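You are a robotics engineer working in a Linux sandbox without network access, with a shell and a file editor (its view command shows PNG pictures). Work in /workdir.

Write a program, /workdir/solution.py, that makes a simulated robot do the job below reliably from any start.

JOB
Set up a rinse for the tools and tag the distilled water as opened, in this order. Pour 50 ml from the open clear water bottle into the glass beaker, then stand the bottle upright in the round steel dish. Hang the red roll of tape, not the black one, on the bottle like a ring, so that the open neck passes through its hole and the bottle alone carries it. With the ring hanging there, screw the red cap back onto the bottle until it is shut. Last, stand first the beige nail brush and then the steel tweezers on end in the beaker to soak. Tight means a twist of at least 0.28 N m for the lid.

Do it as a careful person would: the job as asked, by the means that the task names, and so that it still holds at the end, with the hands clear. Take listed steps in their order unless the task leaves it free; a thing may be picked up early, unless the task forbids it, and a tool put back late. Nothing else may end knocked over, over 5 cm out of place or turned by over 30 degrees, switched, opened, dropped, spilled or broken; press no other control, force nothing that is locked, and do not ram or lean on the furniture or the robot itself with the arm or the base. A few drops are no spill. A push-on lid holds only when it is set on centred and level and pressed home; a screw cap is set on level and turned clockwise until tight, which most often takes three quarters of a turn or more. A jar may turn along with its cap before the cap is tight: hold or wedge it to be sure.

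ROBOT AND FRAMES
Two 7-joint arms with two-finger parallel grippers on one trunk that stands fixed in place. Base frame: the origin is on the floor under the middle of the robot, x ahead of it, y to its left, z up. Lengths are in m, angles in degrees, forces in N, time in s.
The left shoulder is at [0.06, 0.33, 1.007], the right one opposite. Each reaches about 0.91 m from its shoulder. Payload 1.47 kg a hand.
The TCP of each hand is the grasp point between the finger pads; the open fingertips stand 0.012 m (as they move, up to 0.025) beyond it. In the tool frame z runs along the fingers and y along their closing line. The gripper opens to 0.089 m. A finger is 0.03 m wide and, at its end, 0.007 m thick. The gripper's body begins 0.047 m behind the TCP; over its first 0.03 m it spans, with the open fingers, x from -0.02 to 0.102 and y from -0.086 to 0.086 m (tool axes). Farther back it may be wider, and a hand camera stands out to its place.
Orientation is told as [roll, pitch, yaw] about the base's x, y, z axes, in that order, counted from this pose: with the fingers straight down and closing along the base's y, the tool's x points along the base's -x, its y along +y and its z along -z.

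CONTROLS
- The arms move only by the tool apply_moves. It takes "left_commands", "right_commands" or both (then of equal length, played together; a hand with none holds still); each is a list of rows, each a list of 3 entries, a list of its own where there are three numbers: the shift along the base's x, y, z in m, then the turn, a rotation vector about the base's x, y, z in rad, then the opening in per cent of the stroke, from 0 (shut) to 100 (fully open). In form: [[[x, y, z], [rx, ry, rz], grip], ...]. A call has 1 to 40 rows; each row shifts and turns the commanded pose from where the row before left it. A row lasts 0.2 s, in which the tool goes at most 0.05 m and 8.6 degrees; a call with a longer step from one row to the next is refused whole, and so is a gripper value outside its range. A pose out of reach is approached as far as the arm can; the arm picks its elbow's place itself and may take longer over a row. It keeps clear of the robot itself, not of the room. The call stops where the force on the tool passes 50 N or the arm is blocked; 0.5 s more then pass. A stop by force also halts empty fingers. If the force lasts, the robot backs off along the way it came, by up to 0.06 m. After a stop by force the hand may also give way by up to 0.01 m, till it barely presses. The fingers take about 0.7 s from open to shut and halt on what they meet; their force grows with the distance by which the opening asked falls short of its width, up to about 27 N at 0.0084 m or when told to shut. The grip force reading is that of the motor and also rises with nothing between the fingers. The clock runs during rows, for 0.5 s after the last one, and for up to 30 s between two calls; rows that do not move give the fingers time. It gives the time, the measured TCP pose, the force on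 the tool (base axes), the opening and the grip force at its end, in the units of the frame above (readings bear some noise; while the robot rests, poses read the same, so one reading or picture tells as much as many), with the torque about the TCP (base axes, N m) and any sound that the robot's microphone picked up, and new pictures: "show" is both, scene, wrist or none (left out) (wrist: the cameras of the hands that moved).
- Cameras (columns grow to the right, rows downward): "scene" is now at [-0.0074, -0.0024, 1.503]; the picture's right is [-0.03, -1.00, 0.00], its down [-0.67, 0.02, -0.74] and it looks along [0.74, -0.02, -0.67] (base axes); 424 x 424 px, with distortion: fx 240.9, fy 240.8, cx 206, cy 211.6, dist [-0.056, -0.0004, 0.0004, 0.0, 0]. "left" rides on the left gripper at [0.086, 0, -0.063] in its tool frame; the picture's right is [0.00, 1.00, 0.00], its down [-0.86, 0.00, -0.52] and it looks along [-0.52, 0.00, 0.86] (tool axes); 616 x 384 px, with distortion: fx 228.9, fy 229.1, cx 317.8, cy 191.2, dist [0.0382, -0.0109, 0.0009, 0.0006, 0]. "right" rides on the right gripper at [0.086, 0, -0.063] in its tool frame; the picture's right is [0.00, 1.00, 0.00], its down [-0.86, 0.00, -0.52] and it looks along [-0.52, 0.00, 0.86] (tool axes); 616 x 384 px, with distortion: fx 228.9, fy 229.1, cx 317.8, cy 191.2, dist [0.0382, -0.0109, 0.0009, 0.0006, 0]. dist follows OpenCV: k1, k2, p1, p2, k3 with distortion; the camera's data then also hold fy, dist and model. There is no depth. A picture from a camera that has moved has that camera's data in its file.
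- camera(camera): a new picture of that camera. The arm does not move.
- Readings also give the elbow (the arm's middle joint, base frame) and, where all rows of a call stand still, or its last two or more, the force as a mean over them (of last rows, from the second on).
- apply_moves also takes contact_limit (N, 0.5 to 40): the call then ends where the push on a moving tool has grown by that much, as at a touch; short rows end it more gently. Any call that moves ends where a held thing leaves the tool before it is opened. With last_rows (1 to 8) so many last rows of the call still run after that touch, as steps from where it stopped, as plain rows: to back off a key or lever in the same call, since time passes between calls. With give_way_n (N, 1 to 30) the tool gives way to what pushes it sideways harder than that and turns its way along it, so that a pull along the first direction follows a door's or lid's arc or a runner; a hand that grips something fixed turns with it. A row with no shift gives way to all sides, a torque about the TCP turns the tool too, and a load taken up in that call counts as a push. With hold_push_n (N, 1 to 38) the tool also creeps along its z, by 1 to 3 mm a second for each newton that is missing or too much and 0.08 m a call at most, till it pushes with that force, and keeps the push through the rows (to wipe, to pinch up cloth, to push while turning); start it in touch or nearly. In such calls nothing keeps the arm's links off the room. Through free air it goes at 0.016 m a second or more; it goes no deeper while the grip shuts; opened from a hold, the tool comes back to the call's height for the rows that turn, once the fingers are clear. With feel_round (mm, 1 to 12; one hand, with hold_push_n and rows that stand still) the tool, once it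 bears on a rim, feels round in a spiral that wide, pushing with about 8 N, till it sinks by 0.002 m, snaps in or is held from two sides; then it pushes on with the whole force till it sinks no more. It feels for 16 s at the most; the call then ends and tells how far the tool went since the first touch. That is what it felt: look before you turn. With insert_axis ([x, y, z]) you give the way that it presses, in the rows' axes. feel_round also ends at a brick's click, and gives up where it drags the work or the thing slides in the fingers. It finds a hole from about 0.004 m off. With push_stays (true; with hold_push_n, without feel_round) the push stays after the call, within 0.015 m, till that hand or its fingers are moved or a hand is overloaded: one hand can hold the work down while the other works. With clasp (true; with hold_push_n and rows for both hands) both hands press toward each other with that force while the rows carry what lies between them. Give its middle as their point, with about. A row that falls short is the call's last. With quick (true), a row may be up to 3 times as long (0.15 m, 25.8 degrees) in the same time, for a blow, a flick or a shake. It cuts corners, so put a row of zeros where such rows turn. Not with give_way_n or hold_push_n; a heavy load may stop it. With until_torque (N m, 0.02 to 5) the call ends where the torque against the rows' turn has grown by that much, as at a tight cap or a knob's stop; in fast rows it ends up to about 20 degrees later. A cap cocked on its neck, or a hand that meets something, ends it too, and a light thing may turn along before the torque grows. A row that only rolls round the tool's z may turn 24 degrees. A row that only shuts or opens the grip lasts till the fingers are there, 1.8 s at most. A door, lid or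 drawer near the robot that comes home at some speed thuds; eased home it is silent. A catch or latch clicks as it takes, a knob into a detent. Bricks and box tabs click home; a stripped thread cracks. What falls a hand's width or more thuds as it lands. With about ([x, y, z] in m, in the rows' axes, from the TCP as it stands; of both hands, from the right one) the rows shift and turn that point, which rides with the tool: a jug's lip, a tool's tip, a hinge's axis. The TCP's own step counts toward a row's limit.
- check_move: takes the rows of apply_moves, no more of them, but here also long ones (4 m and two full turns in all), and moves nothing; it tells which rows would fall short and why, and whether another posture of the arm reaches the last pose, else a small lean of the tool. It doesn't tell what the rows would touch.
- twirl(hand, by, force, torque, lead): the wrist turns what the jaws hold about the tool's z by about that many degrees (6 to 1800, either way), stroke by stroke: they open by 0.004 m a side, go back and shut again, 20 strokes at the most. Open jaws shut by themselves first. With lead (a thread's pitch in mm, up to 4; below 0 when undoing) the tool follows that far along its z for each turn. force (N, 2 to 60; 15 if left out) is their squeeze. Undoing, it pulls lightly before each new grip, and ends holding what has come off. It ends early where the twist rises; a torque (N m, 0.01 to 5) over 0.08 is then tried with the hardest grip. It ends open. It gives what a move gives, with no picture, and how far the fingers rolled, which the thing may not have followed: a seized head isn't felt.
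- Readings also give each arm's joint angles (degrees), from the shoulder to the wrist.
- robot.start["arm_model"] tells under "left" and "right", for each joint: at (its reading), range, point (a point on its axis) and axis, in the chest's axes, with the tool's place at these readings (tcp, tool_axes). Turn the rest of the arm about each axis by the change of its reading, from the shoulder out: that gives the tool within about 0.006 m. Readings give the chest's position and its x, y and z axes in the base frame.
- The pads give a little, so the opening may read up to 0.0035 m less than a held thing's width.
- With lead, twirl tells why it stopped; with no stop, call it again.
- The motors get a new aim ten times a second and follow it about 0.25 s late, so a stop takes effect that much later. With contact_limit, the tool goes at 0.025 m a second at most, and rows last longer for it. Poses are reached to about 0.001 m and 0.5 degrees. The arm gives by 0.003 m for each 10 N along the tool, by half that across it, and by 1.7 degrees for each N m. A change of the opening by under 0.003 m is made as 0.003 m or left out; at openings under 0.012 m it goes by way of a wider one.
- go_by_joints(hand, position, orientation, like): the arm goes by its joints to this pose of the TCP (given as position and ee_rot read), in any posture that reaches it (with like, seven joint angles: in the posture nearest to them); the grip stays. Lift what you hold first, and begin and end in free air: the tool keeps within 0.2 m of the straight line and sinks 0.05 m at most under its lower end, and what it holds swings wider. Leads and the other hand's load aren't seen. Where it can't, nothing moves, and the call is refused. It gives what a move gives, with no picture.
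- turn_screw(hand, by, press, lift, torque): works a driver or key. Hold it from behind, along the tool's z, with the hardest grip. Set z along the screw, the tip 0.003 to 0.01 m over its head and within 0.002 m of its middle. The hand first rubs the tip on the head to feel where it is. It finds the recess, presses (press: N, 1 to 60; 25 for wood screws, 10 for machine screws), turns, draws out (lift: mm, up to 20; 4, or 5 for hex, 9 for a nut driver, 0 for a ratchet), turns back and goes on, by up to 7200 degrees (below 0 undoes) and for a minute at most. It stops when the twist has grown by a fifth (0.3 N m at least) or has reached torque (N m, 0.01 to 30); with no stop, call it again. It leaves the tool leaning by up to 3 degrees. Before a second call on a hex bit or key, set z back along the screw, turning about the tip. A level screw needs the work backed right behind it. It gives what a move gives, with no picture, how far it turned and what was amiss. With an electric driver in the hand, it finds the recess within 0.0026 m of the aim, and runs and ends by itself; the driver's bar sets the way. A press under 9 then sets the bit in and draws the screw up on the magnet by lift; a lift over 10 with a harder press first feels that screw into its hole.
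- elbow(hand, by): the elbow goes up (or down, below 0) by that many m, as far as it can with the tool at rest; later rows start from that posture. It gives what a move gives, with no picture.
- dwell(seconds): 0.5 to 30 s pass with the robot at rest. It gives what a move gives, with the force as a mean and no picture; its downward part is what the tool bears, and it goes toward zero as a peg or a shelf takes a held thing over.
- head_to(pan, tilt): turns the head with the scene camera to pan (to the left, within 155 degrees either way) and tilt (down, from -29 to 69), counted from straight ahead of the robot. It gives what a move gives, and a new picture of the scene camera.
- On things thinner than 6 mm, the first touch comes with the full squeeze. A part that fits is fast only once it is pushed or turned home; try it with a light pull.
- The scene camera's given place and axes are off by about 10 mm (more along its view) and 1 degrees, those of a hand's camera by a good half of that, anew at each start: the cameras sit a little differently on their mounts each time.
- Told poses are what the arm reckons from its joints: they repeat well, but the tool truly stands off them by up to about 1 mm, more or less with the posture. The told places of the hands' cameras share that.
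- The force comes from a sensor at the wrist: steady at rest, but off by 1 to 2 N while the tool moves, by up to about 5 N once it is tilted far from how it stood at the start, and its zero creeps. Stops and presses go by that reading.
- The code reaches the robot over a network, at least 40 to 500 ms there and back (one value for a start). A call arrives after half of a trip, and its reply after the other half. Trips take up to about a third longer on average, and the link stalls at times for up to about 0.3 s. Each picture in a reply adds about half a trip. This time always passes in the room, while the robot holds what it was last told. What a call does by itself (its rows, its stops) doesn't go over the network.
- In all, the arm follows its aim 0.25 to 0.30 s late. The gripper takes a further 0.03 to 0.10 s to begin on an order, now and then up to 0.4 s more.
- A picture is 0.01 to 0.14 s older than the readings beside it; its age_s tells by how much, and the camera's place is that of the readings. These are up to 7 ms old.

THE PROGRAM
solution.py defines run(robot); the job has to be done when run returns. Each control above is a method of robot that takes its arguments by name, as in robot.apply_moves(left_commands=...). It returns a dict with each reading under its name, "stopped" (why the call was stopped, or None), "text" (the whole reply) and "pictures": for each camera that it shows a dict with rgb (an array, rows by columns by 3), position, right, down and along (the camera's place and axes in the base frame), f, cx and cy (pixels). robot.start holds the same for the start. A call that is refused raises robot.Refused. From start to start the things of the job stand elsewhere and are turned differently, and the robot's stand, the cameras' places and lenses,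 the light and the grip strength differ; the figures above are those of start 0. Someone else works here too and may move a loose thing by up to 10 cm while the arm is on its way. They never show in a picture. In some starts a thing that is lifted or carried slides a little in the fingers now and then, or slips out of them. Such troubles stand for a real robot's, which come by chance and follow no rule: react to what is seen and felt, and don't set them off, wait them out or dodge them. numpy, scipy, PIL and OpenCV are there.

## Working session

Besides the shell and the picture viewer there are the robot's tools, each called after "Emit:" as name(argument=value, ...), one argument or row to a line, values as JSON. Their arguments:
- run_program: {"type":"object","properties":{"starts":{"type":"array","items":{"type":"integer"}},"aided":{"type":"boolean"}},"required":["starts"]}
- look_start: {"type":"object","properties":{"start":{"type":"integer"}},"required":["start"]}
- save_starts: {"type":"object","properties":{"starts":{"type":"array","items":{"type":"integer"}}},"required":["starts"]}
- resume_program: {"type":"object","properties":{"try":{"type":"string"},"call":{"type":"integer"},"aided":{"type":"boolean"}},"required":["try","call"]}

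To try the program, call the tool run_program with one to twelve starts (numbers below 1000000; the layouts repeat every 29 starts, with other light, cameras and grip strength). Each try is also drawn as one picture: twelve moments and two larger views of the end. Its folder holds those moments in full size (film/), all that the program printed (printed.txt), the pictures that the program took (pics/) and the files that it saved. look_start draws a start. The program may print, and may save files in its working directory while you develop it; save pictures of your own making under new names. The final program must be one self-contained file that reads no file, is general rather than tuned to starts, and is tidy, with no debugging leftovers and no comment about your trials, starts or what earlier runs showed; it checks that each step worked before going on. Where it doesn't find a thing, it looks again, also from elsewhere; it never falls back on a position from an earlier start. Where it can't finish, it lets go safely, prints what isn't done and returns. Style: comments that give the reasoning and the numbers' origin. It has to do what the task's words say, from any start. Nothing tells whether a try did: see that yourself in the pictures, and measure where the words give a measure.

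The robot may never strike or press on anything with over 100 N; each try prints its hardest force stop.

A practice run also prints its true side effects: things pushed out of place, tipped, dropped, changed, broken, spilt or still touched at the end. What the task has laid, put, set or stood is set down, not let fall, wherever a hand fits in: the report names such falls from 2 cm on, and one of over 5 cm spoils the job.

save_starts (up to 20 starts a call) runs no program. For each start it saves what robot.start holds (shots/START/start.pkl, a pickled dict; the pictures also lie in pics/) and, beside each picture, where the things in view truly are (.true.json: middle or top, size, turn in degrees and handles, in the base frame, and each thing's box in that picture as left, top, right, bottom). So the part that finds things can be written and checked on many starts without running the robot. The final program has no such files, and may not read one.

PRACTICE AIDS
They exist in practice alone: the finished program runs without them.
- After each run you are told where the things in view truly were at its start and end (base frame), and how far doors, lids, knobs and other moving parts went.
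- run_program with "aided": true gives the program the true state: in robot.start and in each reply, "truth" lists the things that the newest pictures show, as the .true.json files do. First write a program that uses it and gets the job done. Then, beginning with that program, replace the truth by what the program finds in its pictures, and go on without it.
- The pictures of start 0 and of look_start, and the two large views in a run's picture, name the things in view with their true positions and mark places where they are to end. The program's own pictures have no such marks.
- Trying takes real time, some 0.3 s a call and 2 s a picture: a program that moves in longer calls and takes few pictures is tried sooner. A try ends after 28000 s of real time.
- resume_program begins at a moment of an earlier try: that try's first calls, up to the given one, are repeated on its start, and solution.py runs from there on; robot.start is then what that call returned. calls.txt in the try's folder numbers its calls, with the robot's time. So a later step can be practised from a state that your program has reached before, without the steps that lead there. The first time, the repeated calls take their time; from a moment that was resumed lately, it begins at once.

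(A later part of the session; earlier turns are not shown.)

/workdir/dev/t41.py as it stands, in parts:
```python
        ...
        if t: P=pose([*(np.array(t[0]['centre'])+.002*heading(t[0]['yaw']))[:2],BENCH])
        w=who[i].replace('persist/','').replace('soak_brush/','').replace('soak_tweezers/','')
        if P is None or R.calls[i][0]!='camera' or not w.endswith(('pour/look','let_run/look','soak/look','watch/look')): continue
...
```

```bash
cd /workdir; grep -n ">>>" runs/031_start343/log.txt | head; grep -v "cand\|weight\|can_reach" runs/031_start343/log.txt | grep -n "soak_brush" | head -1;  awk '/soak_brush/{f=1} f{print}' runs/031_start343/log.txt | grep -v "cand\|weight\|can_reach" | sed 's/persist\///' | cut -c1-210 | head -70
```

```text
214:>>> poured 49 ml
374:>>> stand the nail brush in the beaker: the nail brush slipped out of the fingers
487:>>> stand the nail brush in the beaker: found no nail brush anywhere
615:>>> stand the nail brush in the beaker: found no nail brush anywhere
741:>>> stand the nail brush in the beaker: found no nail brush anywhere
867:>>> stand the nail brush in the beaker: found no nail brush anywhere
995:>>> stand the nail brush in the beaker: found no nail brush anywhere
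1123:>>> stand the nail brush in the beaker: found no nail brush anywhere
1251:>>> stand the nail brush in the beaker: found no nail brush anywhere
1375:>>> stand the nail brush in the beaker: found no nail brush anywhere
268:169 310.1 persist/soak_brush/soak/take/reach_for/close_in/park/go/move l (559.7,439.7,1100.2) x^90.1 w60.5 F[0.2,-0.2,0.0] q[23,10,-41,86,7,87,-17]
169 310.1 soak_brush/soak/take/reach_for/close_in/park/go/move l (559.7,439.7,1100.2) x^90.1 w60.5 F[0.2,-0.2,0.0] q[23,10,-41,86,7,87,-17]
171 312.6 soak_brush/soak/take/reach_for/close_in/go/swing/move r (551.5,105.1,1120.1) x^0.2 w88.9 F[-0.2,-1.0,-0.3] q[59,5,-24,116,139,40,-144]
172 315.3 soak_brush/soak/take/reach_for/close_in/go/swing r (625.7,9.2,1115.3) x^49.6 w88.9 F[-0.1,-0.8,-1.0] q[77,24,-70,97,83,64,-51]
173 317.7 soak_brush/soak/take/reach_for/close_in/go/swing r (537.9,-247.0,1120.3) x^88.2 w88.9 F[-0.3,-0.1,-0.2] q[84,35,-102,88,34,96,30]
175 319.9 soak_brush/soak/take/reach_for/close_in/go/move r (671.8,-221.2,927.5) x^88.2 w60.1 F[-0.1,0.0,-0.1] q[54,53,-71,78,48,81,30]
176 0.0 soak_brush/soak/take/reach_for/close_in/look right
      fit nail brush 1.00 at (646.6,-194.6,767.0) lean 0.0 d(1.2,0.2,0.0)
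      fit beaker 0.71 at (541.3,-133.4,845.0) lean 0.0 d(-0.1,-0.9,-0.0)
177 321.9 soak_brush/soak/take/reach_for/close_in/move r (673.9,-222.7,827.3) x^87.6 w60.1 F[0.4,-0.3,0.0] q[54,60,-66,85,55,70,26]
178 0.0 soak_brush/soak/take/reach_for/close_in/look right
      fit nail brush 1.00 at (646.7,-195.0,767.0) lean 0.0 d(0.0,-0.4,0.0)
      fit beaker 0.00 at (541.4,-132.5,845.0) lean 0.0 d(0.0,0.0,0.0)
179 324.9 soak_brush/soak/take/reach_for/close_in/touch r (676.2,-223.0,777.3) x^88.0 w60.1 F[-0.1,0.0,0.0] q[53,64,-63,85,59,66,25]
180 326.8 soak_brush/soak/take/lift/seize/move r (676.3,-222.9,777.4) x^88.0 w35.6 F[-0.1,-0.2,0.1] q[53,64,-63,85,59,66,25]
181 328.2 soak_brush/soak/take/lift/back_out/move r (676.3,-223.6,832.6) x^88.1 w35.6 F[-0.1,-0.3,-1.4] q[53,59,-66,84,54,71,27]
182 0.0 soak_brush/soak/take/lift/look right
      fit nail brush 1.00 at (646.6,-195.7,822.3) lean 0.3 d(0.0,-0.0,-0.0)
      fit nail brush 1.00 at (647.6,-195.8,822.5) lean 0.3 d(1.0,-0.0,0.3)
      fit nail brush 1.00 at (646.8,-195.1,823.3) lean 2.3 d(-0.3,1.1,1.1)
184 334.8 soak_brush/soak/go/move r (642.1,-247.6,952.2) x^2.3 w35.6 F[0.2,-0.7,-0.5] q[16,49,-44,99,108,120,-136]
185 0.0 soak_brush/soak/look right
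      fit nail brush 1.00 at (644.2,-237.5,912.3) lean 90.3 d(0.0,0.0,0.0)
      fit nail brush 1.00 at (644.6,-236.6,911.9) lean 90.3 d(0.4,0.8,-0.4)
      fit nail brush 1.00 at (644.5,-237.1,910.6) lean 88.3 d(0.4,0.4,-2.3)
      fit beaker 0.84 at (540.3,-129.9,845.0) lean 0.0 d(-1.1,2.6,0.0)
186 337.4 soak_brush/soak/move r (539.6,-137.2,952.5) x^1.9 w35.6 F[-0.1,-0.9,-0.5] q[37,30,-48,128,106,108,-146]
187 0.0 soak_brush/soak/look right
      fit nail brush 0.19 at (542.2,-126.5,912.1) lean 89.9 d(-0.0,-0.0,-0.0)
      fit nail brush 1.00 at (542.3,-127.3,907.9) lean 89.9 d(0.2,-0.8,-4.2)
      fit nail brush 1.00 at (542.3,-128.3,907.1) lean 87.8 d(0.1,-1.8,-5.6)
188 341.8 soak_brush/soak/touch r (540.0,-136.8,882.2) x^1.9 w0.0 F[0.2,-0.9,-0.6] q[32,42,-42,125,109,113,-153] STOP stopped in row 19 (right hand): the held thing left the tool; the commanded pose is now the 
>>> stand the nail brush in the beaker: the nail brush slipped out of the fingers
189 342.8 recover/release/move r (540.2,-137.0,882.3) x^1.9 w20.2 F[-0.3,-0.8,-0.1] q[32,42,-42,125,109,113,-153]
190 344.2 recover/back_out/move r (538.8,-136.9,952.3) x^1.8 w20.2 F[-0.5,-1.0,0.0] q[36,29,-47,128,105,108,-146]
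192 347.3 soak_brush/where/watch/go/move r (546.6,-125.2,996.2) x^65.1 w88.9 F[-0.4,-0.3,-1.1] q[74,12,-65,108,39,67,-96]
193 0.0 soak_brush/where/watch/look right
      fit nail brush 0.18 at (550.9,-152.7,767.0) lean 0.0 d(0.9,3.3,0.0)
      fit nail brush 0.19 at (555.2,-165.8,767.0) lean 0.0 d(9.2,0.2,-0.0)
      fit nail brush 0.19 at (717.5,-90.7,767.0) lean 0.0 d(-4.5,-0.7,-0.0)
      fit nail brush 0.28 at (563.8,-155.9,767.0) lean 0.0 d(1.8,-1.9,0.0)
      fit nail brush 0.28 at (514.8,-150.8,767.0) lean 0.0 d(-5.2,-0.8,-0.0)
      fit nail brush 0.04 at (708.2,-90.8,767.0) lean 0.0 d(-5.8,-0.8,-0.0)
      fit nail brush 0.27 at (563.8,-152.4,767.0) lean 0.0 d(1.8,1.6,0.0)
      fit nail brush 0.29 at (515.5,-147.3,767.0) lean 0.0 d(-4.5,2.7,0.0)
      fit nail brush 0.04 at (712.0,-90.3,767.0) lean 0.0 d(-2.0,-0.3,-0.0)
195 354.7 soak_brush/where/watch/go/move r (600.2,-145.0,996.3) x^64.8 w88.9 F[-0.4,-0.1,-0.4] q[58,26,-60,95,49,77,-103]
196 0.0 soak_brush/where/watch/look right
      fit nail brush 0.25 at (536.5,-148.4,767.0) lean 0.0 d(4.5,1.6,-0.0)
      fit nail brush 0.18 at (718.3,-90.5,767.0) lean 0.0 d(-3.7,-0.5,-0.0)
      fit nail brush 0.23 at (536.4,-160.2,767.0) lean 0.0 d(6.4,-0.2,-0.0)
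      fit nail brush 0.17 at (548.6,-152.1,767.0) lean 0.0 d(2.6,-4.1,0.0)
      fit nail brush 0.11 at (720.4,-78.1,767.0) lean 0.0 d(4.4,3.9,-0.0)
      fit nail brush 0.12 at (504.3,-143.6,767.0) lean 0.0 d(-1.7,0.4,0.0)
      fit nail brush 0.25 at (548.4,-147.4,767.0) lean 0.0 d(2.4,0.6,0.0)
      fit nail brush 0.02 at (713.4,-82.0,767.0) lean 0.0 d(-2.6,-0.0,0.0)
      fit nail brush 0.18 at (507.7,-141.2,767.0) lean 0.0 d(1.7,2.8,0.0)
198 363.6 soak_brush/where/park/go/move r (559.9,-440.8,1100.3) x^64.7 w88.9 F[-0.1,0.0,-0.9] q[48,11,-80,95,36,85,-95]
200 368.4 soak_brush/where/watch/go/move l (600.7,121.4,996.2) x^65.0 w88.9 F[0.1,0.3,0.1] q[35,17,-26,96,35,68,-93]
201 0.0 soak_brush/where/watch/look left
      fit nail brush 0.15 at (526.7,-149.4,767.0) lean 0.0 d(-3.3,-1.4,0.0)
      fit nail brush 0.29 at (809.2,219.3,767.0) lean 0.0 d(1.2,7.3,0.0)
      fit nail brush 0.16 at (723.7,-80.2,767.0) lean 0.0 d(-0.3,3.8,0.0)
      fit nail brush 0.17 at (544.1,-157.3,767.0) lean 0.0 d(10.1,0.7,-0.0)
      fit nail brush 0.16 at (524.3,-146.9,767.0) lean 0.0 d(0.3,-2.9,0.0)
      fit nail brush 0.14 at (564.7,-139.2,767.0) lean 0.0 d(0.7,2.8,0.0)
      fit nail brush 0.19 at (811.7,207.6,767.0) lean 0.0 d(3.7,1.6,-0.0)
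      fit nail brush 0.15 at (523.3,-143.7,767.0) lean 0.0 d(-0.7,0.3,0.0)
      fit nail brush 0.16 at (565.3,-141.5,767.0) lean 0.0 d(1.3,0.5,0.0)
      fit nail brush 0.19 at (814.0,206.5,767.0) lean 0.0 d(6.0,0.5,-0.0)
203 379.0 soak_brush/where/park/go/move l (560.5,439.4,1100.4) x^64.8 w88.9 F[0.2,0.0,0.3] q[14,3,-39,96,27,80,-89]
```

```bash
cd /workdir; sed -n 322,362p src/e_hand.py; awk '/soak_brush/{f=1} f{print}' runs/031_start352/log.txt | grep -v "cand\|weight\|can_reach\|fit " | sed 's/persist\///; s/ q\[[^]]*\]//' | cut -c1-170 | head -150
```

```text
                                 if not way or other.cost < way.cost), key=lambda way: way.cost)
                if any(self.swing(hand, planner, other.posture) for other in better[:12]):
                    continue
            if way:
                entry, pace = way.option.legs[0], dict(step=0.03, degrees=6) if hand.holds else {}
                hand.move(*way.via, entry.tool, opening=0 if hand.holds else entry.width, **pace)
                return way.option
        raise NoWay(f'the {hand.name} hand has no free way {purpose}')

    def swing(self, hand, planner, posture):
        """Change the arm's posture, up in free air. Returns whether there was a route to try."""
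        leg = hand.leg(planner.gate(hand.tool))
        poses, gap = planner.path(hand.tool, [leg])
        (cost,), (start,) = planner.follow([poses], hand.posture[None], planner.link_gap(hand.posture))
        rises = np.isfinite(cost + tightness(gap, planner.hand_gap(poses[:1], leg)[0]))
        route = planner.joint_route(start if rises else hand.posture, posture, leg)
        if route is None:
            return False
        if rises and len(poses) > 2:
            hand.move(leg.tool)
        for q in route:
            tool = hand.arm.forward(q[None])[0][0]
            try:
                reply = hand.command('go_by_joints', hand=hand.name, position=tool[:3, 3].tolist(),
                                     orientation=to_angles(tool[:3, :3]).tolist(),
                                     like=np.degrees(q).tolist())
            except Refusal:
                break
            if reply['stopped']:
                raise Trouble(f'the {hand.name} arm was stopped: {reply["stopped"]}')
        return True

    def park(self, hand):
        """Take a hand up and out to its own side, where it is in nobody's way."""
        side = 1 if hand is self.left else -1
        if hand.tool[1, 3] * side > 0.4 and hand.tool[2, 3] > 1.05 and not hand.way_out:
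            return
        options = [Option([hand.leg(pose([x, side * y, z], axes))])
                   for x, y, z in ((0.46, 0.48, 1.12), (0.56, 0.44, 1.1))
                   for axes in [turn(UP, side * a) @ hand.tool[:3, :3] for a in (-30, 0, 30, 60)]
                   + [from_angles([0, 0, side * a]) for a in (0, 50) if hand.holds is not BOTTLE]]
169 310.2 soak_brush/soak/take/reach_for/close_in/park/go/move l (560.1,440.4,1100.2) x^89.9 w59.5 F[0.4,-0.4,-0.4]
171 314.7 soak_brush/soak/take/reach_for/close_in/go/move r (620.5,-472.7,928.0) x^88.1 w60.1 F[0.0,0.6,0.3]
172 0.0 soak_brush/soak/take/reach_for/close_in/look right
173 316.5 soak_brush/soak/take/reach_for/close_in/move r (619.7,-472.1,826.3) x^87.9 w60.1 F[-0.4,0.8,-0.4]
174 0.0 soak_brush/soak/take/reach_for/close_in/look right
175 319.4 soak_brush/soak/take/reach_for/close_in/touch r (622.4,-474.6,778.1) x^87.8 w60.1 F[-0.1,0.0,0.4]
176 320.6 soak_brush/soak/take/lift/seize/move r (622.4,-473.8,778.1) x^87.8 w35.7 F[0.2,0.0,0.1]
177 322.0 soak_brush/soak/take/lift/back_out/move r (621.7,-473.7,832.8) x^87.8 w36.0 F[0.1,0.4,-0.8]
178 0.0 soak_brush/soak/take/lift/look right
180 328.3 soak_brush/soak/go/move r (737.1,-25.5,952.6) x^2.1 w36.0 F[0.1,0.0,-0.7]
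181 0.0 soak_brush/soak/look right
182 330.8 soak_brush/soak/move r (633.8,84.6,952.7) x^2.1 w36.0 F[0.2,0.5,-0.8]
183 0.0 soak_brush/soak/look right
184 333.9 soak_brush/soak/touch r (634.5,84.6,915.9) x^2.3 w36.0 F[0.1,0.8,-0.6] STOP stopped in row 12 (right hand): the force on the tool changed by as much as was aske
>>> stand the nail brush in the beaker: the nail brush did not come down to the floor of the beaker
185 335.2 recover/back_out/move r (633.3,84.5,953.5) x^2.3 w36.0 F[0.4,0.6,-1.0]
187 337.6 soak_brush/soak/go/move r (736.5,-26.0,953.0) x^2.3 w36.0 F[0.4,0.4,-0.7]
188 0.0 soak_brush/soak/look right
189 339.9 soak_brush/soak/move r (634.4,84.7,952.8) x^1.9 w36.0 F[0.3,0.2,-0.5]
190 0.0 soak_brush/soak/look right
191 343.4 soak_brush/soak/touch r (634.6,85.0,907.8) x^1.8 w36.0 F[0.3,0.2,-0.1] STOP stopped in row 14 (right hand): the force on the tool changed by as much as was aske
>>> stand the nail brush in the beaker: the nail brush did not come down to the floor of the beaker
192 344.6 recover/back_out/move r (634.1,84.0,952.7) x^2.2 w36.0 F[0.4,0.2,-0.9]
194 347.0 soak_brush/soak/go/move r (737.6,-27.2,953.5) x^2.2 w36.0 F[0.1,0.7,-0.9]
195 0.0 soak_brush/soak/look right
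196 349.4 soak_brush/soak/move r (634.7,82.1,952.8) x^2.2 w36.0 F[0.5,0.5,-0.6]
197 0.0 soak_brush/soak/look right
198 353.3 soak_brush/soak/touch r (635.1,81.9,900.8) x^2.2 w36.0 F[0.1,0.8,-0.7] STOP stopped in row 16 (right hand): the force on the tool changed by as much as was aske
>>> stand the nail brush in the beaker: the nail brush did not come down to the floor of the beaker
199 354.7 recover/back_out/move r (634.0,82.4,951.9) x^2.2 w36.0 F[0.3,0.3,-0.9]
201 361.2 recover/put_down/go/move r (529.8,-127.6,834.8) x^87.9 w36.0 F[-0.1,0.0,-0.5]
202 362.0 recover/put_down/lower/move r (528.3,-128.0,818.1) x^88.0 w36.0 F[0.2,0.5,0.7]
203 363.0 recover/put_down/lower/touch r (528.5,-128.3,817.7) x^87.8 w36.0 F[-0.1,0.3,-0.8] STOP stopped in row 2 (right hand): the force on the tool changed by as much a
>>> stand the nail brush in the beaker: the nail brush met something on its way down
204 363.8 recover/back_out/move r (529.8,-128.3,835.1) x^87.8 w36.0 F[-0.1,0.2,-1.1]
206 369.3 soak_brush/soak/go/move r (737.8,-26.8,953.3) x^2.0 w36.0 F[0.2,0.6,-0.6]
207 0.0 soak_brush/soak/look right
208 371.6 soak_brush/soak/move r (634.3,80.0,952.0) x^2.4 w36.0 F[0.3,-0.1,-0.6]
209 0.0 soak_brush/soak/look right
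210 374.0 soak_brush/soak/touch r (634.1,80.5,929.9) x^2.5 w36.0 F[0.3,0.8,-0.3] STOP stopped in row 8 (right hand): the force on the tool changed by as much as was asked
>>> stand the nail brush in the beaker: the nail brush did not come down to the floor of the beaker
211 374.8 recover/back_out/move r (634.4,79.1,951.3) x^1.9 w36.0 F[-0.2,0.1,-1.2]
213 376.9 soak_brush/soak/go/move r (737.2,-29.9,953.7) x^2.5 w36.0 F[0.0,0.3,-0.2]
214 0.0 soak_brush/soak/look right
215 379.2 soak_brush/soak/move r (634.2,78.0,952.8) x^2.4 w36.0 F[1.1,0.0,-0.7]
216 0.0 soak_brush/soak/look right
217 381.6 soak_brush/soak/touch r (633.7,78.8,929.8) x^2.5 w36.0 F[0.2,0.5,0.5] STOP stopped in row 8 (right hand): the force on the tool changed by as much as was asked;
>>> stand the nail brush in the beaker: the nail brush did not come down to the floor of the beaker
218 382.5 recover/back_out/move r (634.4,77.5,952.2) x^2.0 w36.0 F[0.2,0.3,0.0]
220 389.0 recover/put_down/go/move r (532.8,-121.3,839.5) x^85.4 w0.0 F[-0.3,0.2,0.2] STOP stopped in row 24 (right hand): the held thing left the tool; the commanded pos
>>> stand the nail brush in the beaker: the nail brush slipped out of the fingers
221 390.0 recover/release/move r (532.7,-121.3,839.5) x^85.4 w20.1 F[0.1,0.3,0.2]
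223 392.8 soak_brush/where/watch/go/move r (580.0,-135.4,995.9) x^65.1 w88.7 F[-0.2,0.4,-0.9]
224 0.0 soak_brush/where/watch/look right
226 400.0 soak_brush/soak/take/reach_for/close_in/go/swing/move r (495.8,-151.4,1120.4) x^65.2 w88.7 F[-0.4,1.1,-0.4]
227 404.0 soak_brush/soak/take/reach_for/close_in/go/swing r (469.5,-105.7,1119.9) x^50.1 w88.7 F[0.4,0.4,0.4]
229 406.2 soak_brush/soak/take/reach_for/close_in/go/move r (469.6,-105.9,909.5) x^49.8 w59.5 F[0.3,0.6,0.0]
230 0.0 soak_brush/soak/take/reach_for/close_in/look right
231 408.3 soak_brush/soak/take/reach_for/close_in/move r (498.4,-95.0,822.5) x^50.3 w59.5 F[0.2,0.2,0.3]
232 0.0 soak_brush/soak/take/reach_for/close_in/look right
>>> stand the nail brush in the beaker: lost sight of the nail brush
233 410.9 recover/back_out/move r (468.5,-106.4,908.1) x^49.8 w59.5 F[0.1,0.6,0.1]
235 413.0 soak_brush/where/watch/go/move r (552.3,-70.0,997.2) x^64.8 w88.7 F[-0.2,0.0,-0.5]
236 0.0 soak_brush/where/watch/look right
238 420.6 soak_brush/soak/take/reach_for/close_in/go/move r (509.1,-57.0,909.8) x^50.1 w59.5 F[0.5,0.1,0.4]
239 0.0 soak_brush/soak/take/reach_for/close_in/look right
240 423.3 soak_brush/soak/take/reach_for/close_in/move r (539.0,-45.2,821.3) x^50.1 w59.5 F[0.4,0.5,0.1]
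241 0.0 soak_brush/soak/take/reach_for/close_in/look right
242 427.3 soak_brush/soak/take/reach_for/close_in/touch r (563.6,-37.8,781.8) x^50.1 w59.5 F[0.1,0.5,-0.1]
243 429.0 soak_brush/soak/take/lift/seize/move r (563.6,-37.9,781.9) x^49.7 w34.1 F[0.3,0.8,-0.3]
244 430.4 soak_brush/soak/take/lift/back_out/move r (563.5,-37.4,836.3) x^49.8 w34.1 F[0.2,0.4,-1.1]
245 0.0 soak_brush/soak/take/lift/look right
247 437.0 soak_brush/soak/go/move r (623.4,14.7,1009.4) x^139.8 w34.1 F[0.4,0.3,-0.8]
248 0.0 soak_brush/soak/look right
249 438.9 soak_brush/soak/move r (634.2,74.7,959.5) x^139.8 w34.1 F[0.3,0.5,-0.4]
250 0.0 soak_brush/soak/look right
251 445.6 soak_brush/soak/touch r (634.2,75.9,852.6) x^139.8 w34.1 F[0.6,1.5,-0.1] STOP stopped in row 30 (right hand): the force on the tool changed by as much as was as
252 446.4 soak_brush/soak/let_go_in_beaker/move r (634.2,74.5,858.6) x^139.8 w34.1 F[0.6,0.2,-0.8]
253 447.8 soak_brush/soak/let_go_in_beaker/move r (634.0,75.6,858.3) x^139.8 w38.4 F[0.6,0.3,-0.8]
254 448.6 soak_brush/soak/let_go_in_beaker/deliver/release/move r (634.0,75.6,858.3) x^139.8 w38.4 F[0.6,0.5,-0.8]
255 450.6 soak_brush/soak/let_go_in_beaker/deliver/back_out/move r (626.0,29.9,957.9) x^139.8 w39.1 F[0.4,0.5,-0.2]
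257 456.2 soak_brush/verify/watch/go/move r (619.1,61.2,951.4) x^65.0 w88.7 F[0.4,0.6,0.2]
258 0.0 soak_brush/verify/watch/look right
260 458.7 soak_tweezers/soak/take/reach_for/close_in/go/swing/move r (540.0,13.3,1120.1) x^64.7 w88.7 F[1.1,0.4,-0.3]
261 461.5 soak_tweezers/soak/take/reach_for/close_in/go/swing r (537.8,-376.2,1119.9) x^89.8 w88.7 F[0.4,0.2,-1.0]
263 463.7 soak_tweezers/soak/take/reach_for/close_in/go/move r (559.1,-378.5,895.3) x^89.9 w29.5 F[0.4,0.5,-0.2]
264 0.0 soak_tweezers/soak/take/reach_for/close_in/look right
265 465.3 soak_tweezers/soak/take/reach_for/close_in/move r (557.2,-380.4,805.3) x^90.3 w29.5 F[0.2,0.6,0.0]
266 0.0 soak_tweezers/soak/take/reach_for/close_in/look right
267 467.4 soak_tweezers/soak/take/reach_for/close_in/touch r (557.6,-381.1,775.5) x^90.2 w29.5 F[0.2,0.6,-0.3]
268 468.8 soak_tweezers/soak/take/lift/seize/move r (557.7,-381.1,775.3) x^90.2 w4.0 F[0.0,0.5,-0.1]
269 470.2 soak_tweezers/soak/take/lift/back_out/move r (557.7,-381.2,830.8) x^90.0 w4.0 F[0.2,0.7,-0.8]
270 0.0 soak_tweezers/soak/take/lift/look right
272 480.1 soak_tweezers/soak/go/move r (605.9,-115.6,915.1) x^3.4 w4.0 F[0.1,0.4,-0.3]
273 481.7 soak_tweezers/soak/go/move r (567.4,-93.5,977.6) x^0.3 w4.0 F[0.4,0.5,-0.2]
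274 0.0 soak_tweezers/soak/look right
275 483.9 soak_tweezers/soak/move r (610.7,48.1,977.4) x^0.3 w4.0 F[0.3,0.3,-0.3]
276 0.0 soak_tweezers/soak/look right
277 490.6 soak_tweezers/soak/touch r (610.9,48.5,871.1) x^0.2 w4.0 F[0.7,0.5,0.5] STOP stopped in row 30 (right hand): the force on the tool changed by as much as was ask
278 491.4 soak_tweezers/soak/let_go_in_beaker/move r (611.0,48.4,871.8) x^0.3 w4.0 F[0.4,0.7,-0.2]
279 492.4 soak_tweezers/soak/let_go_in_beaker/move r (611.0,48.5,871.8) x^0.3 w22.0 F[0.4,1.0,0.1]
280 493.2 soak_tweezers/soak/let_go_in_beaker/deliver/release/move r (611.0,48.4,871.8) x^0.3 w22.0 F[0.4,0.8,0.0]
281 495.2 soak_tweezers/soak/let_go_in_beaker/deliver/back_out/move r (554.2,27.8,932.8) x^0.3 w22.0 F[0.3,1.0,-0.1]
283 498.3 soak_tweezers/watch/go/move r (618.6,51.4,952.0) x^64.8 w88.7 F[0.3,1.0,0.3]
284 0.0 soak_tweezers/watch/look right
286 503.3 clear_hands/park/go/move r (559.5,-439.4,1098.9) x^64.6 w88.7 F[0.5,0.9,-0.2]
>>> done
```

```bash
cd /workdir; ls runs/031_start352 runs/031_start352/film | head -40; awk '/soak_brush/{f=1} f{print}' runs/031_start352/log.txt | grep -v "cand\|weight\|can_reach" | sed 's/persist\///; s/ q\[[^]]*\]//' | cut -c1-120 | grep -v "look right" | sed -n 12,90p; cat dev/pics.py
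```

```text
runs/031_start352:
calls.pkl
calls.txt
film
film.png
log.txt
pics
printed.txt
solution.py

runs/031_start352/film:
00_0s.png
01_26s.png
02_44s.png
03_72s.png
04_96s.png
05_129s.png
06_158s.png
07_203s.png
08_252s.png
09_338s.png
10_404s.png
11_503s.png
180 328.3 soak_brush/soak/go/move r (737.1,-25.5,952.6) x^2.1 w36.0 F[0.1,0.0,-0.7]
      fit nail brush 0.00 at (739.5,-14.7,911.3) lean 89.9 d(0.0,-0.0,-0.0)
      fit nail brush 0.06 at (740.7,-9.5,920.2) lean 89.9 d(1.1,5.3,8.9)
      fit nail brush 0.06 at (740.3,-9.3,912.6) lean 94.5 d(0.8,5.4,2.6)
      fit beaker 0.77 at (637.0,90.6,845.0) lean 0.0 d(1.7,-0.1,0.0)
182 330.8 soak_brush/soak/move r (633.8,84.6,952.7) x^2.1 w36.0 F[0.2,0.5,-0.8]
      fit nail brush 0.00 at (636.5,95.3,911.4) lean 89.9 d(0.0,-0.0,0.0)
      fit nail brush 0.06 at (636.0,89.9,914.0) lean 89.9 d(-0.5,-5.4,2.6)
      fit nail brush 0.08 at (636.0,90.6,911.2) lean 87.1 d(-0.5,-4.7,-1.1)
184 333.9 soak_brush/soak/touch r (634.5,84.6,915.9) x^2.3 w36.0 F[0.1,0.8,-0.6] STOP stopped in row 12 (right hand): th
>>> stand the nail brush in the beaker: the nail brush did not come down to the floor of the beaker
185 335.2 recover/back_out/move r (633.3,84.5,953.5) x^2.3 w36.0 F[0.4,0.6,-1.0]
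187 337.6 soak_brush/soak/go/move r (736.5,-26.0,953.0) x^2.3 w36.0 F[0.4,0.4,-0.7]
      fit nail brush 0.02 at (739.3,-15.2,911.8) lean 90.1 d(-0.0,0.0,0.0)
      fit nail brush 0.04 at (741.1,-8.8,917.3) lean 90.1 d(1.8,6.3,5.6)
      fit nail brush 0.08 at (743.3,-5.5,910.0) lean 91.9 d(4.0,9.7,-1.3)
      fit beaker 0.87 at (637.8,89.3,845.0) lean 0.0 d(1.7,-2.1,0.0)
189 339.9 soak_brush/soak/move r (634.4,84.7,952.8) x^1.9 w36.0 F[0.3,0.2,-0.5]
      fit nail brush 0.04 at (637.2,95.2,911.5) lean 89.7 d(0.0,-0.0,0.0)
      fit nail brush 0.05 at (636.4,91.6,908.6) lean 89.7 d(-0.8,-3.7,-2.9)
      fit nail brush 0.02 at (637.2,95.6,911.5) lean 90.7 d(-0.0,0.4,0.3)
191 343.4 soak_brush/soak/touch r (634.6,85.0,907.8) x^1.8 w36.0 F[0.3,0.2,-0.1] STOP stopped in row 14 (right hand): th
>>> stand the nail brush in the beaker: the nail brush did not come down to the floor of the beaker
192 344.6 recover/back_out/move r (634.1,84.0,952.7) x^2.2 w36.0 F[0.4,0.2,-0.9]
194 347.0 soak_brush/soak/go/move r (737.6,-27.2,953.5) x^2.2 w36.0 F[0.1,0.7,-0.9]
      fit nail brush 0.04 at (740.4,-16.4,912.3) lean 90.0 d(0.0,0.0,0.0)
      fit nail brush 0.06 at (741.1,-8.7,916.6) lean 90.0 d(0.8,7.7,4.3)
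      fit nail brush 0.06 at (741.4,-10.7,914.2) lean 94.2 d(1.0,5.7,3.2)
      fit beaker 0.77 at (637.4,86.7,845.0) lean 0.0 d(0.5,-3.7,0.0)
196 349.4 soak_brush/soak/move r (634.7,82.1,952.8) x^2.2 w36.0 F[0.5,0.5,-0.6]
      fit nail brush 0.02 at (637.5,92.9,911.6) lean 90.0 d(-0.0,-0.0,0.0)
      fit nail brush 0.12 at (637.3,96.4,924.6) lean 90.0 d(-0.2,3.5,13.1)
      fit nail brush 0.10 at (637.4,97.7,921.3) lean 85.9 d(-0.1,4.7,8.5)
198 353.3 soak_brush/soak/touch r (635.1,81.9,900.8) x^2.2 w36.0 F[0.1,0.8,-0.7] STOP stopped in row 16 (right hand): th
>>> stand the nail brush in the beaker: the nail brush did not come down to the floor of the beaker
199 354.7 recover/back_out/move r (634.0,82.4,951.9) x^2.2 w36.0 F[0.3,0.3,-0.9]
201 361.2 recover/put_down/go/move r (529.8,-127.6,834.8) x^87.9 w36.0 F[-0.1,0.0,-0.5]
202 362.0 recover/put_down/lower/move r (528.3,-128.0,818.1) x^88.0 w36.0 F[0.2,0.5,0.7]
203 363.0 recover/put_down/lower/touch r (528.5,-128.3,817.7) x^87.8 w36.0 F[-0.1,0.3,-0.8] STOP stopped in row 2 (right
>>> stand the nail brush in the beaker: the nail brush met something on its way down
204 363.8 recover/back_out/move r (529.8,-128.3,835.1) x^87.8 w36.0 F[-0.1,0.2,-1.1]
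206 369.3 soak_brush/soak/go/move r (737.8,-26.8,953.3) x^2.0 w36.0 F[0.2,0.6,-0.6]
      fit nail brush 0.02 at (740.5,-16.2,912.0) lean 89.8 d(0.0,-0.0,-0.0)
      fit nail brush 0.12 at (744.8,-8.1,913.9) lean 89.8 d(4.3,8.0,1.9)
      fit nail brush 0.21 at (745.8,1.6,911.2) lean 102.2 d(5.1,17.4,2.8)
      fit beaker 0.50 at (636.4,86.5,845.0) lean 0.0 d(-0.8,-1.6,0.0)
208 371.6 soak_brush/soak/move r (634.3,80.0,952.0) x^2.4 w36.0 F[0.3,-0.1,-0.6]
      fit nail brush 0.04 at (637.0,90.9,910.8) lean 90.2 d(0.0,-0.0,-0.0)
      fit nail brush 0.03 at (635.8,85.9,908.3) lean 90.2 d(-1.2,-5.0,-2.5)
      fit nail brush 0.05 at (638.4,96.7,918.0) lean 90.6 d(1.4,5.7,7.3)
210 374.0 soak_brush/soak/touch r (634.1,80.5,929.9) x^2.5 w36.0 F[0.3,0.8,-0.3] STOP stopped in row 8 (right hand): the
>>> stand the nail brush in the beaker: the nail brush did not come down to the floor of the beaker
211 374.8 recover/back_out/move r (634.4,79.1,951.3) x^1.9 w36.0 F[-0.2,0.1,-1.2]
213 376.9 soak_brush/soak/go/move r (737.2,-29.9,953.7) x^2.5 w36.0 F[0.0,0.3,-0.2]
      fit nail brush 0.00 at (740.2,-19.0,912.5) lean 90.2 d(-0.0,-0.0,-0.0)
      fit nail brush 0.06 at (743.3,-8.4,909.9) lean 90.2 d(3.0,10.5,-2.6)
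      fit nail brush 0.18 at (745.1,-3.3,913.5) lean 99.8 d(4.8,15.5,3.8)
      fit beaker 0.58 at (635.9,84.8,845.0) lean 0.0 d(-0.7,-1.8,0.0)
215 379.2 soak_brush/soak/move r (634.2,78.0,952.8) x^2.4 w36.0 F[1.1,0.0,-0.7]
      fit nail brush 0.02 at (637.0,88.9,911.6) lean 90.2 d(-0.0,0.0,0.0)
      fit nail brush 0.02 at (636.9,88.4,911.6) lean 90.2 d(-0.0,-0.5,-0.0)
      fit nail brush 0.02 at (636.8,88.9,911.6) lean 89.5 d(-0.2,-0.1,-0.2)
217 381.6 soak_brush/soak/touch r (633.7,78.8,929.8) x^2.5 w36.0 F[0.2,0.5,0.5] STOP stopped in row 8 (right hand): the 
>>> stand the nail brush in the beaker: the nail brush did not come down to the floor of the beaker
218 382.5 recover/back_out/move r (634.4,77.5,952.2) x^2.0 w36.0 F[0.2,0.3,0.0]
220 389.0 recover/put_down/go/move r (532.8,-121.3,839.5) x^85.4 w0.0 F[-0.3,0.2,0.2] STOP stopped in row 24 (right hand
>>> stand the nail brush in the beaker: the nail brush slipped out of the fingers
221 390.0 recover/release/move r (532.7,-121.3,839.5) x^85.4 w20.1 F[0.1,0.3,0.2]
223 392.8 soak_brush/where/watch/go/move r (580.0,-135.4,995.9) x^65.1 w88.7 F[-0.2,0.4,-0.9]
      fit nail brush 0.26 at (563.4,-59.7,767.0) lean 0.0 d(-0.6,4.3,-0.0)
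      fit nail brush 0.48 at (567.7,-68.9,767.0) lean 0.0 d(-0.3,7.1,0.0)
      fit nail brush 0.14 at (717.9,-92.6,767.0) lean 0.0 d(-2.1,-0.6,-0.0)
      fit nail brush 0.24 at (604.7,-56.1,767.0) lean 0.0 d(0.7,1.9,-0.0)
      fit nail brush 1.00 at (568.4,-70.1,767.0) lean 0.0 d(0.4,-0.1,-0.0)
      fit nail brush 0.56 at (542.8,-79.3,767.0) lean 0.0 d(12.8,4.7,-0.0)
      fit nail brush 0.54 at (603.2,-57.4,767.0) lean 0.0 d(-0.8,-5.4,-0.0)
      fit nail brush 0.98 at (568.8,-71.1,767.0) lean 0.0 d(0.8,-1.1,0.0)
      fit nail brush 0.55 at (543.9,-80.1,767.0) lean 0.0 d(13.9,3.9,0.0)
      fit nail brush 0.58 at (599.3,-60.1,767.0) lean 0.0 d(-4.7,-8.1,0.0)
from rp import *
# pics.py run cols i i i ... : the pictures of those calls
R=Run(sys.argv[1]); out=[]
for a in sys.argv[3:]:
    i=int(a.rstrip('lr')); h={'l':'left','r':'right'}.get(a[-1]) or R.calls[i][1]['camera']; im=R.pic(i,h)['rgb']; cv2.putText(im,a,(4,16),0,.6,(255,255,0),2); out.append(im)
sheet(out,int(sys.argv[2]))
```

```bash
cd /workdir/dev; python3 pics.py 031_start352 2 178 181 183 190 209 216 232 258
```

```text
(no output)
```

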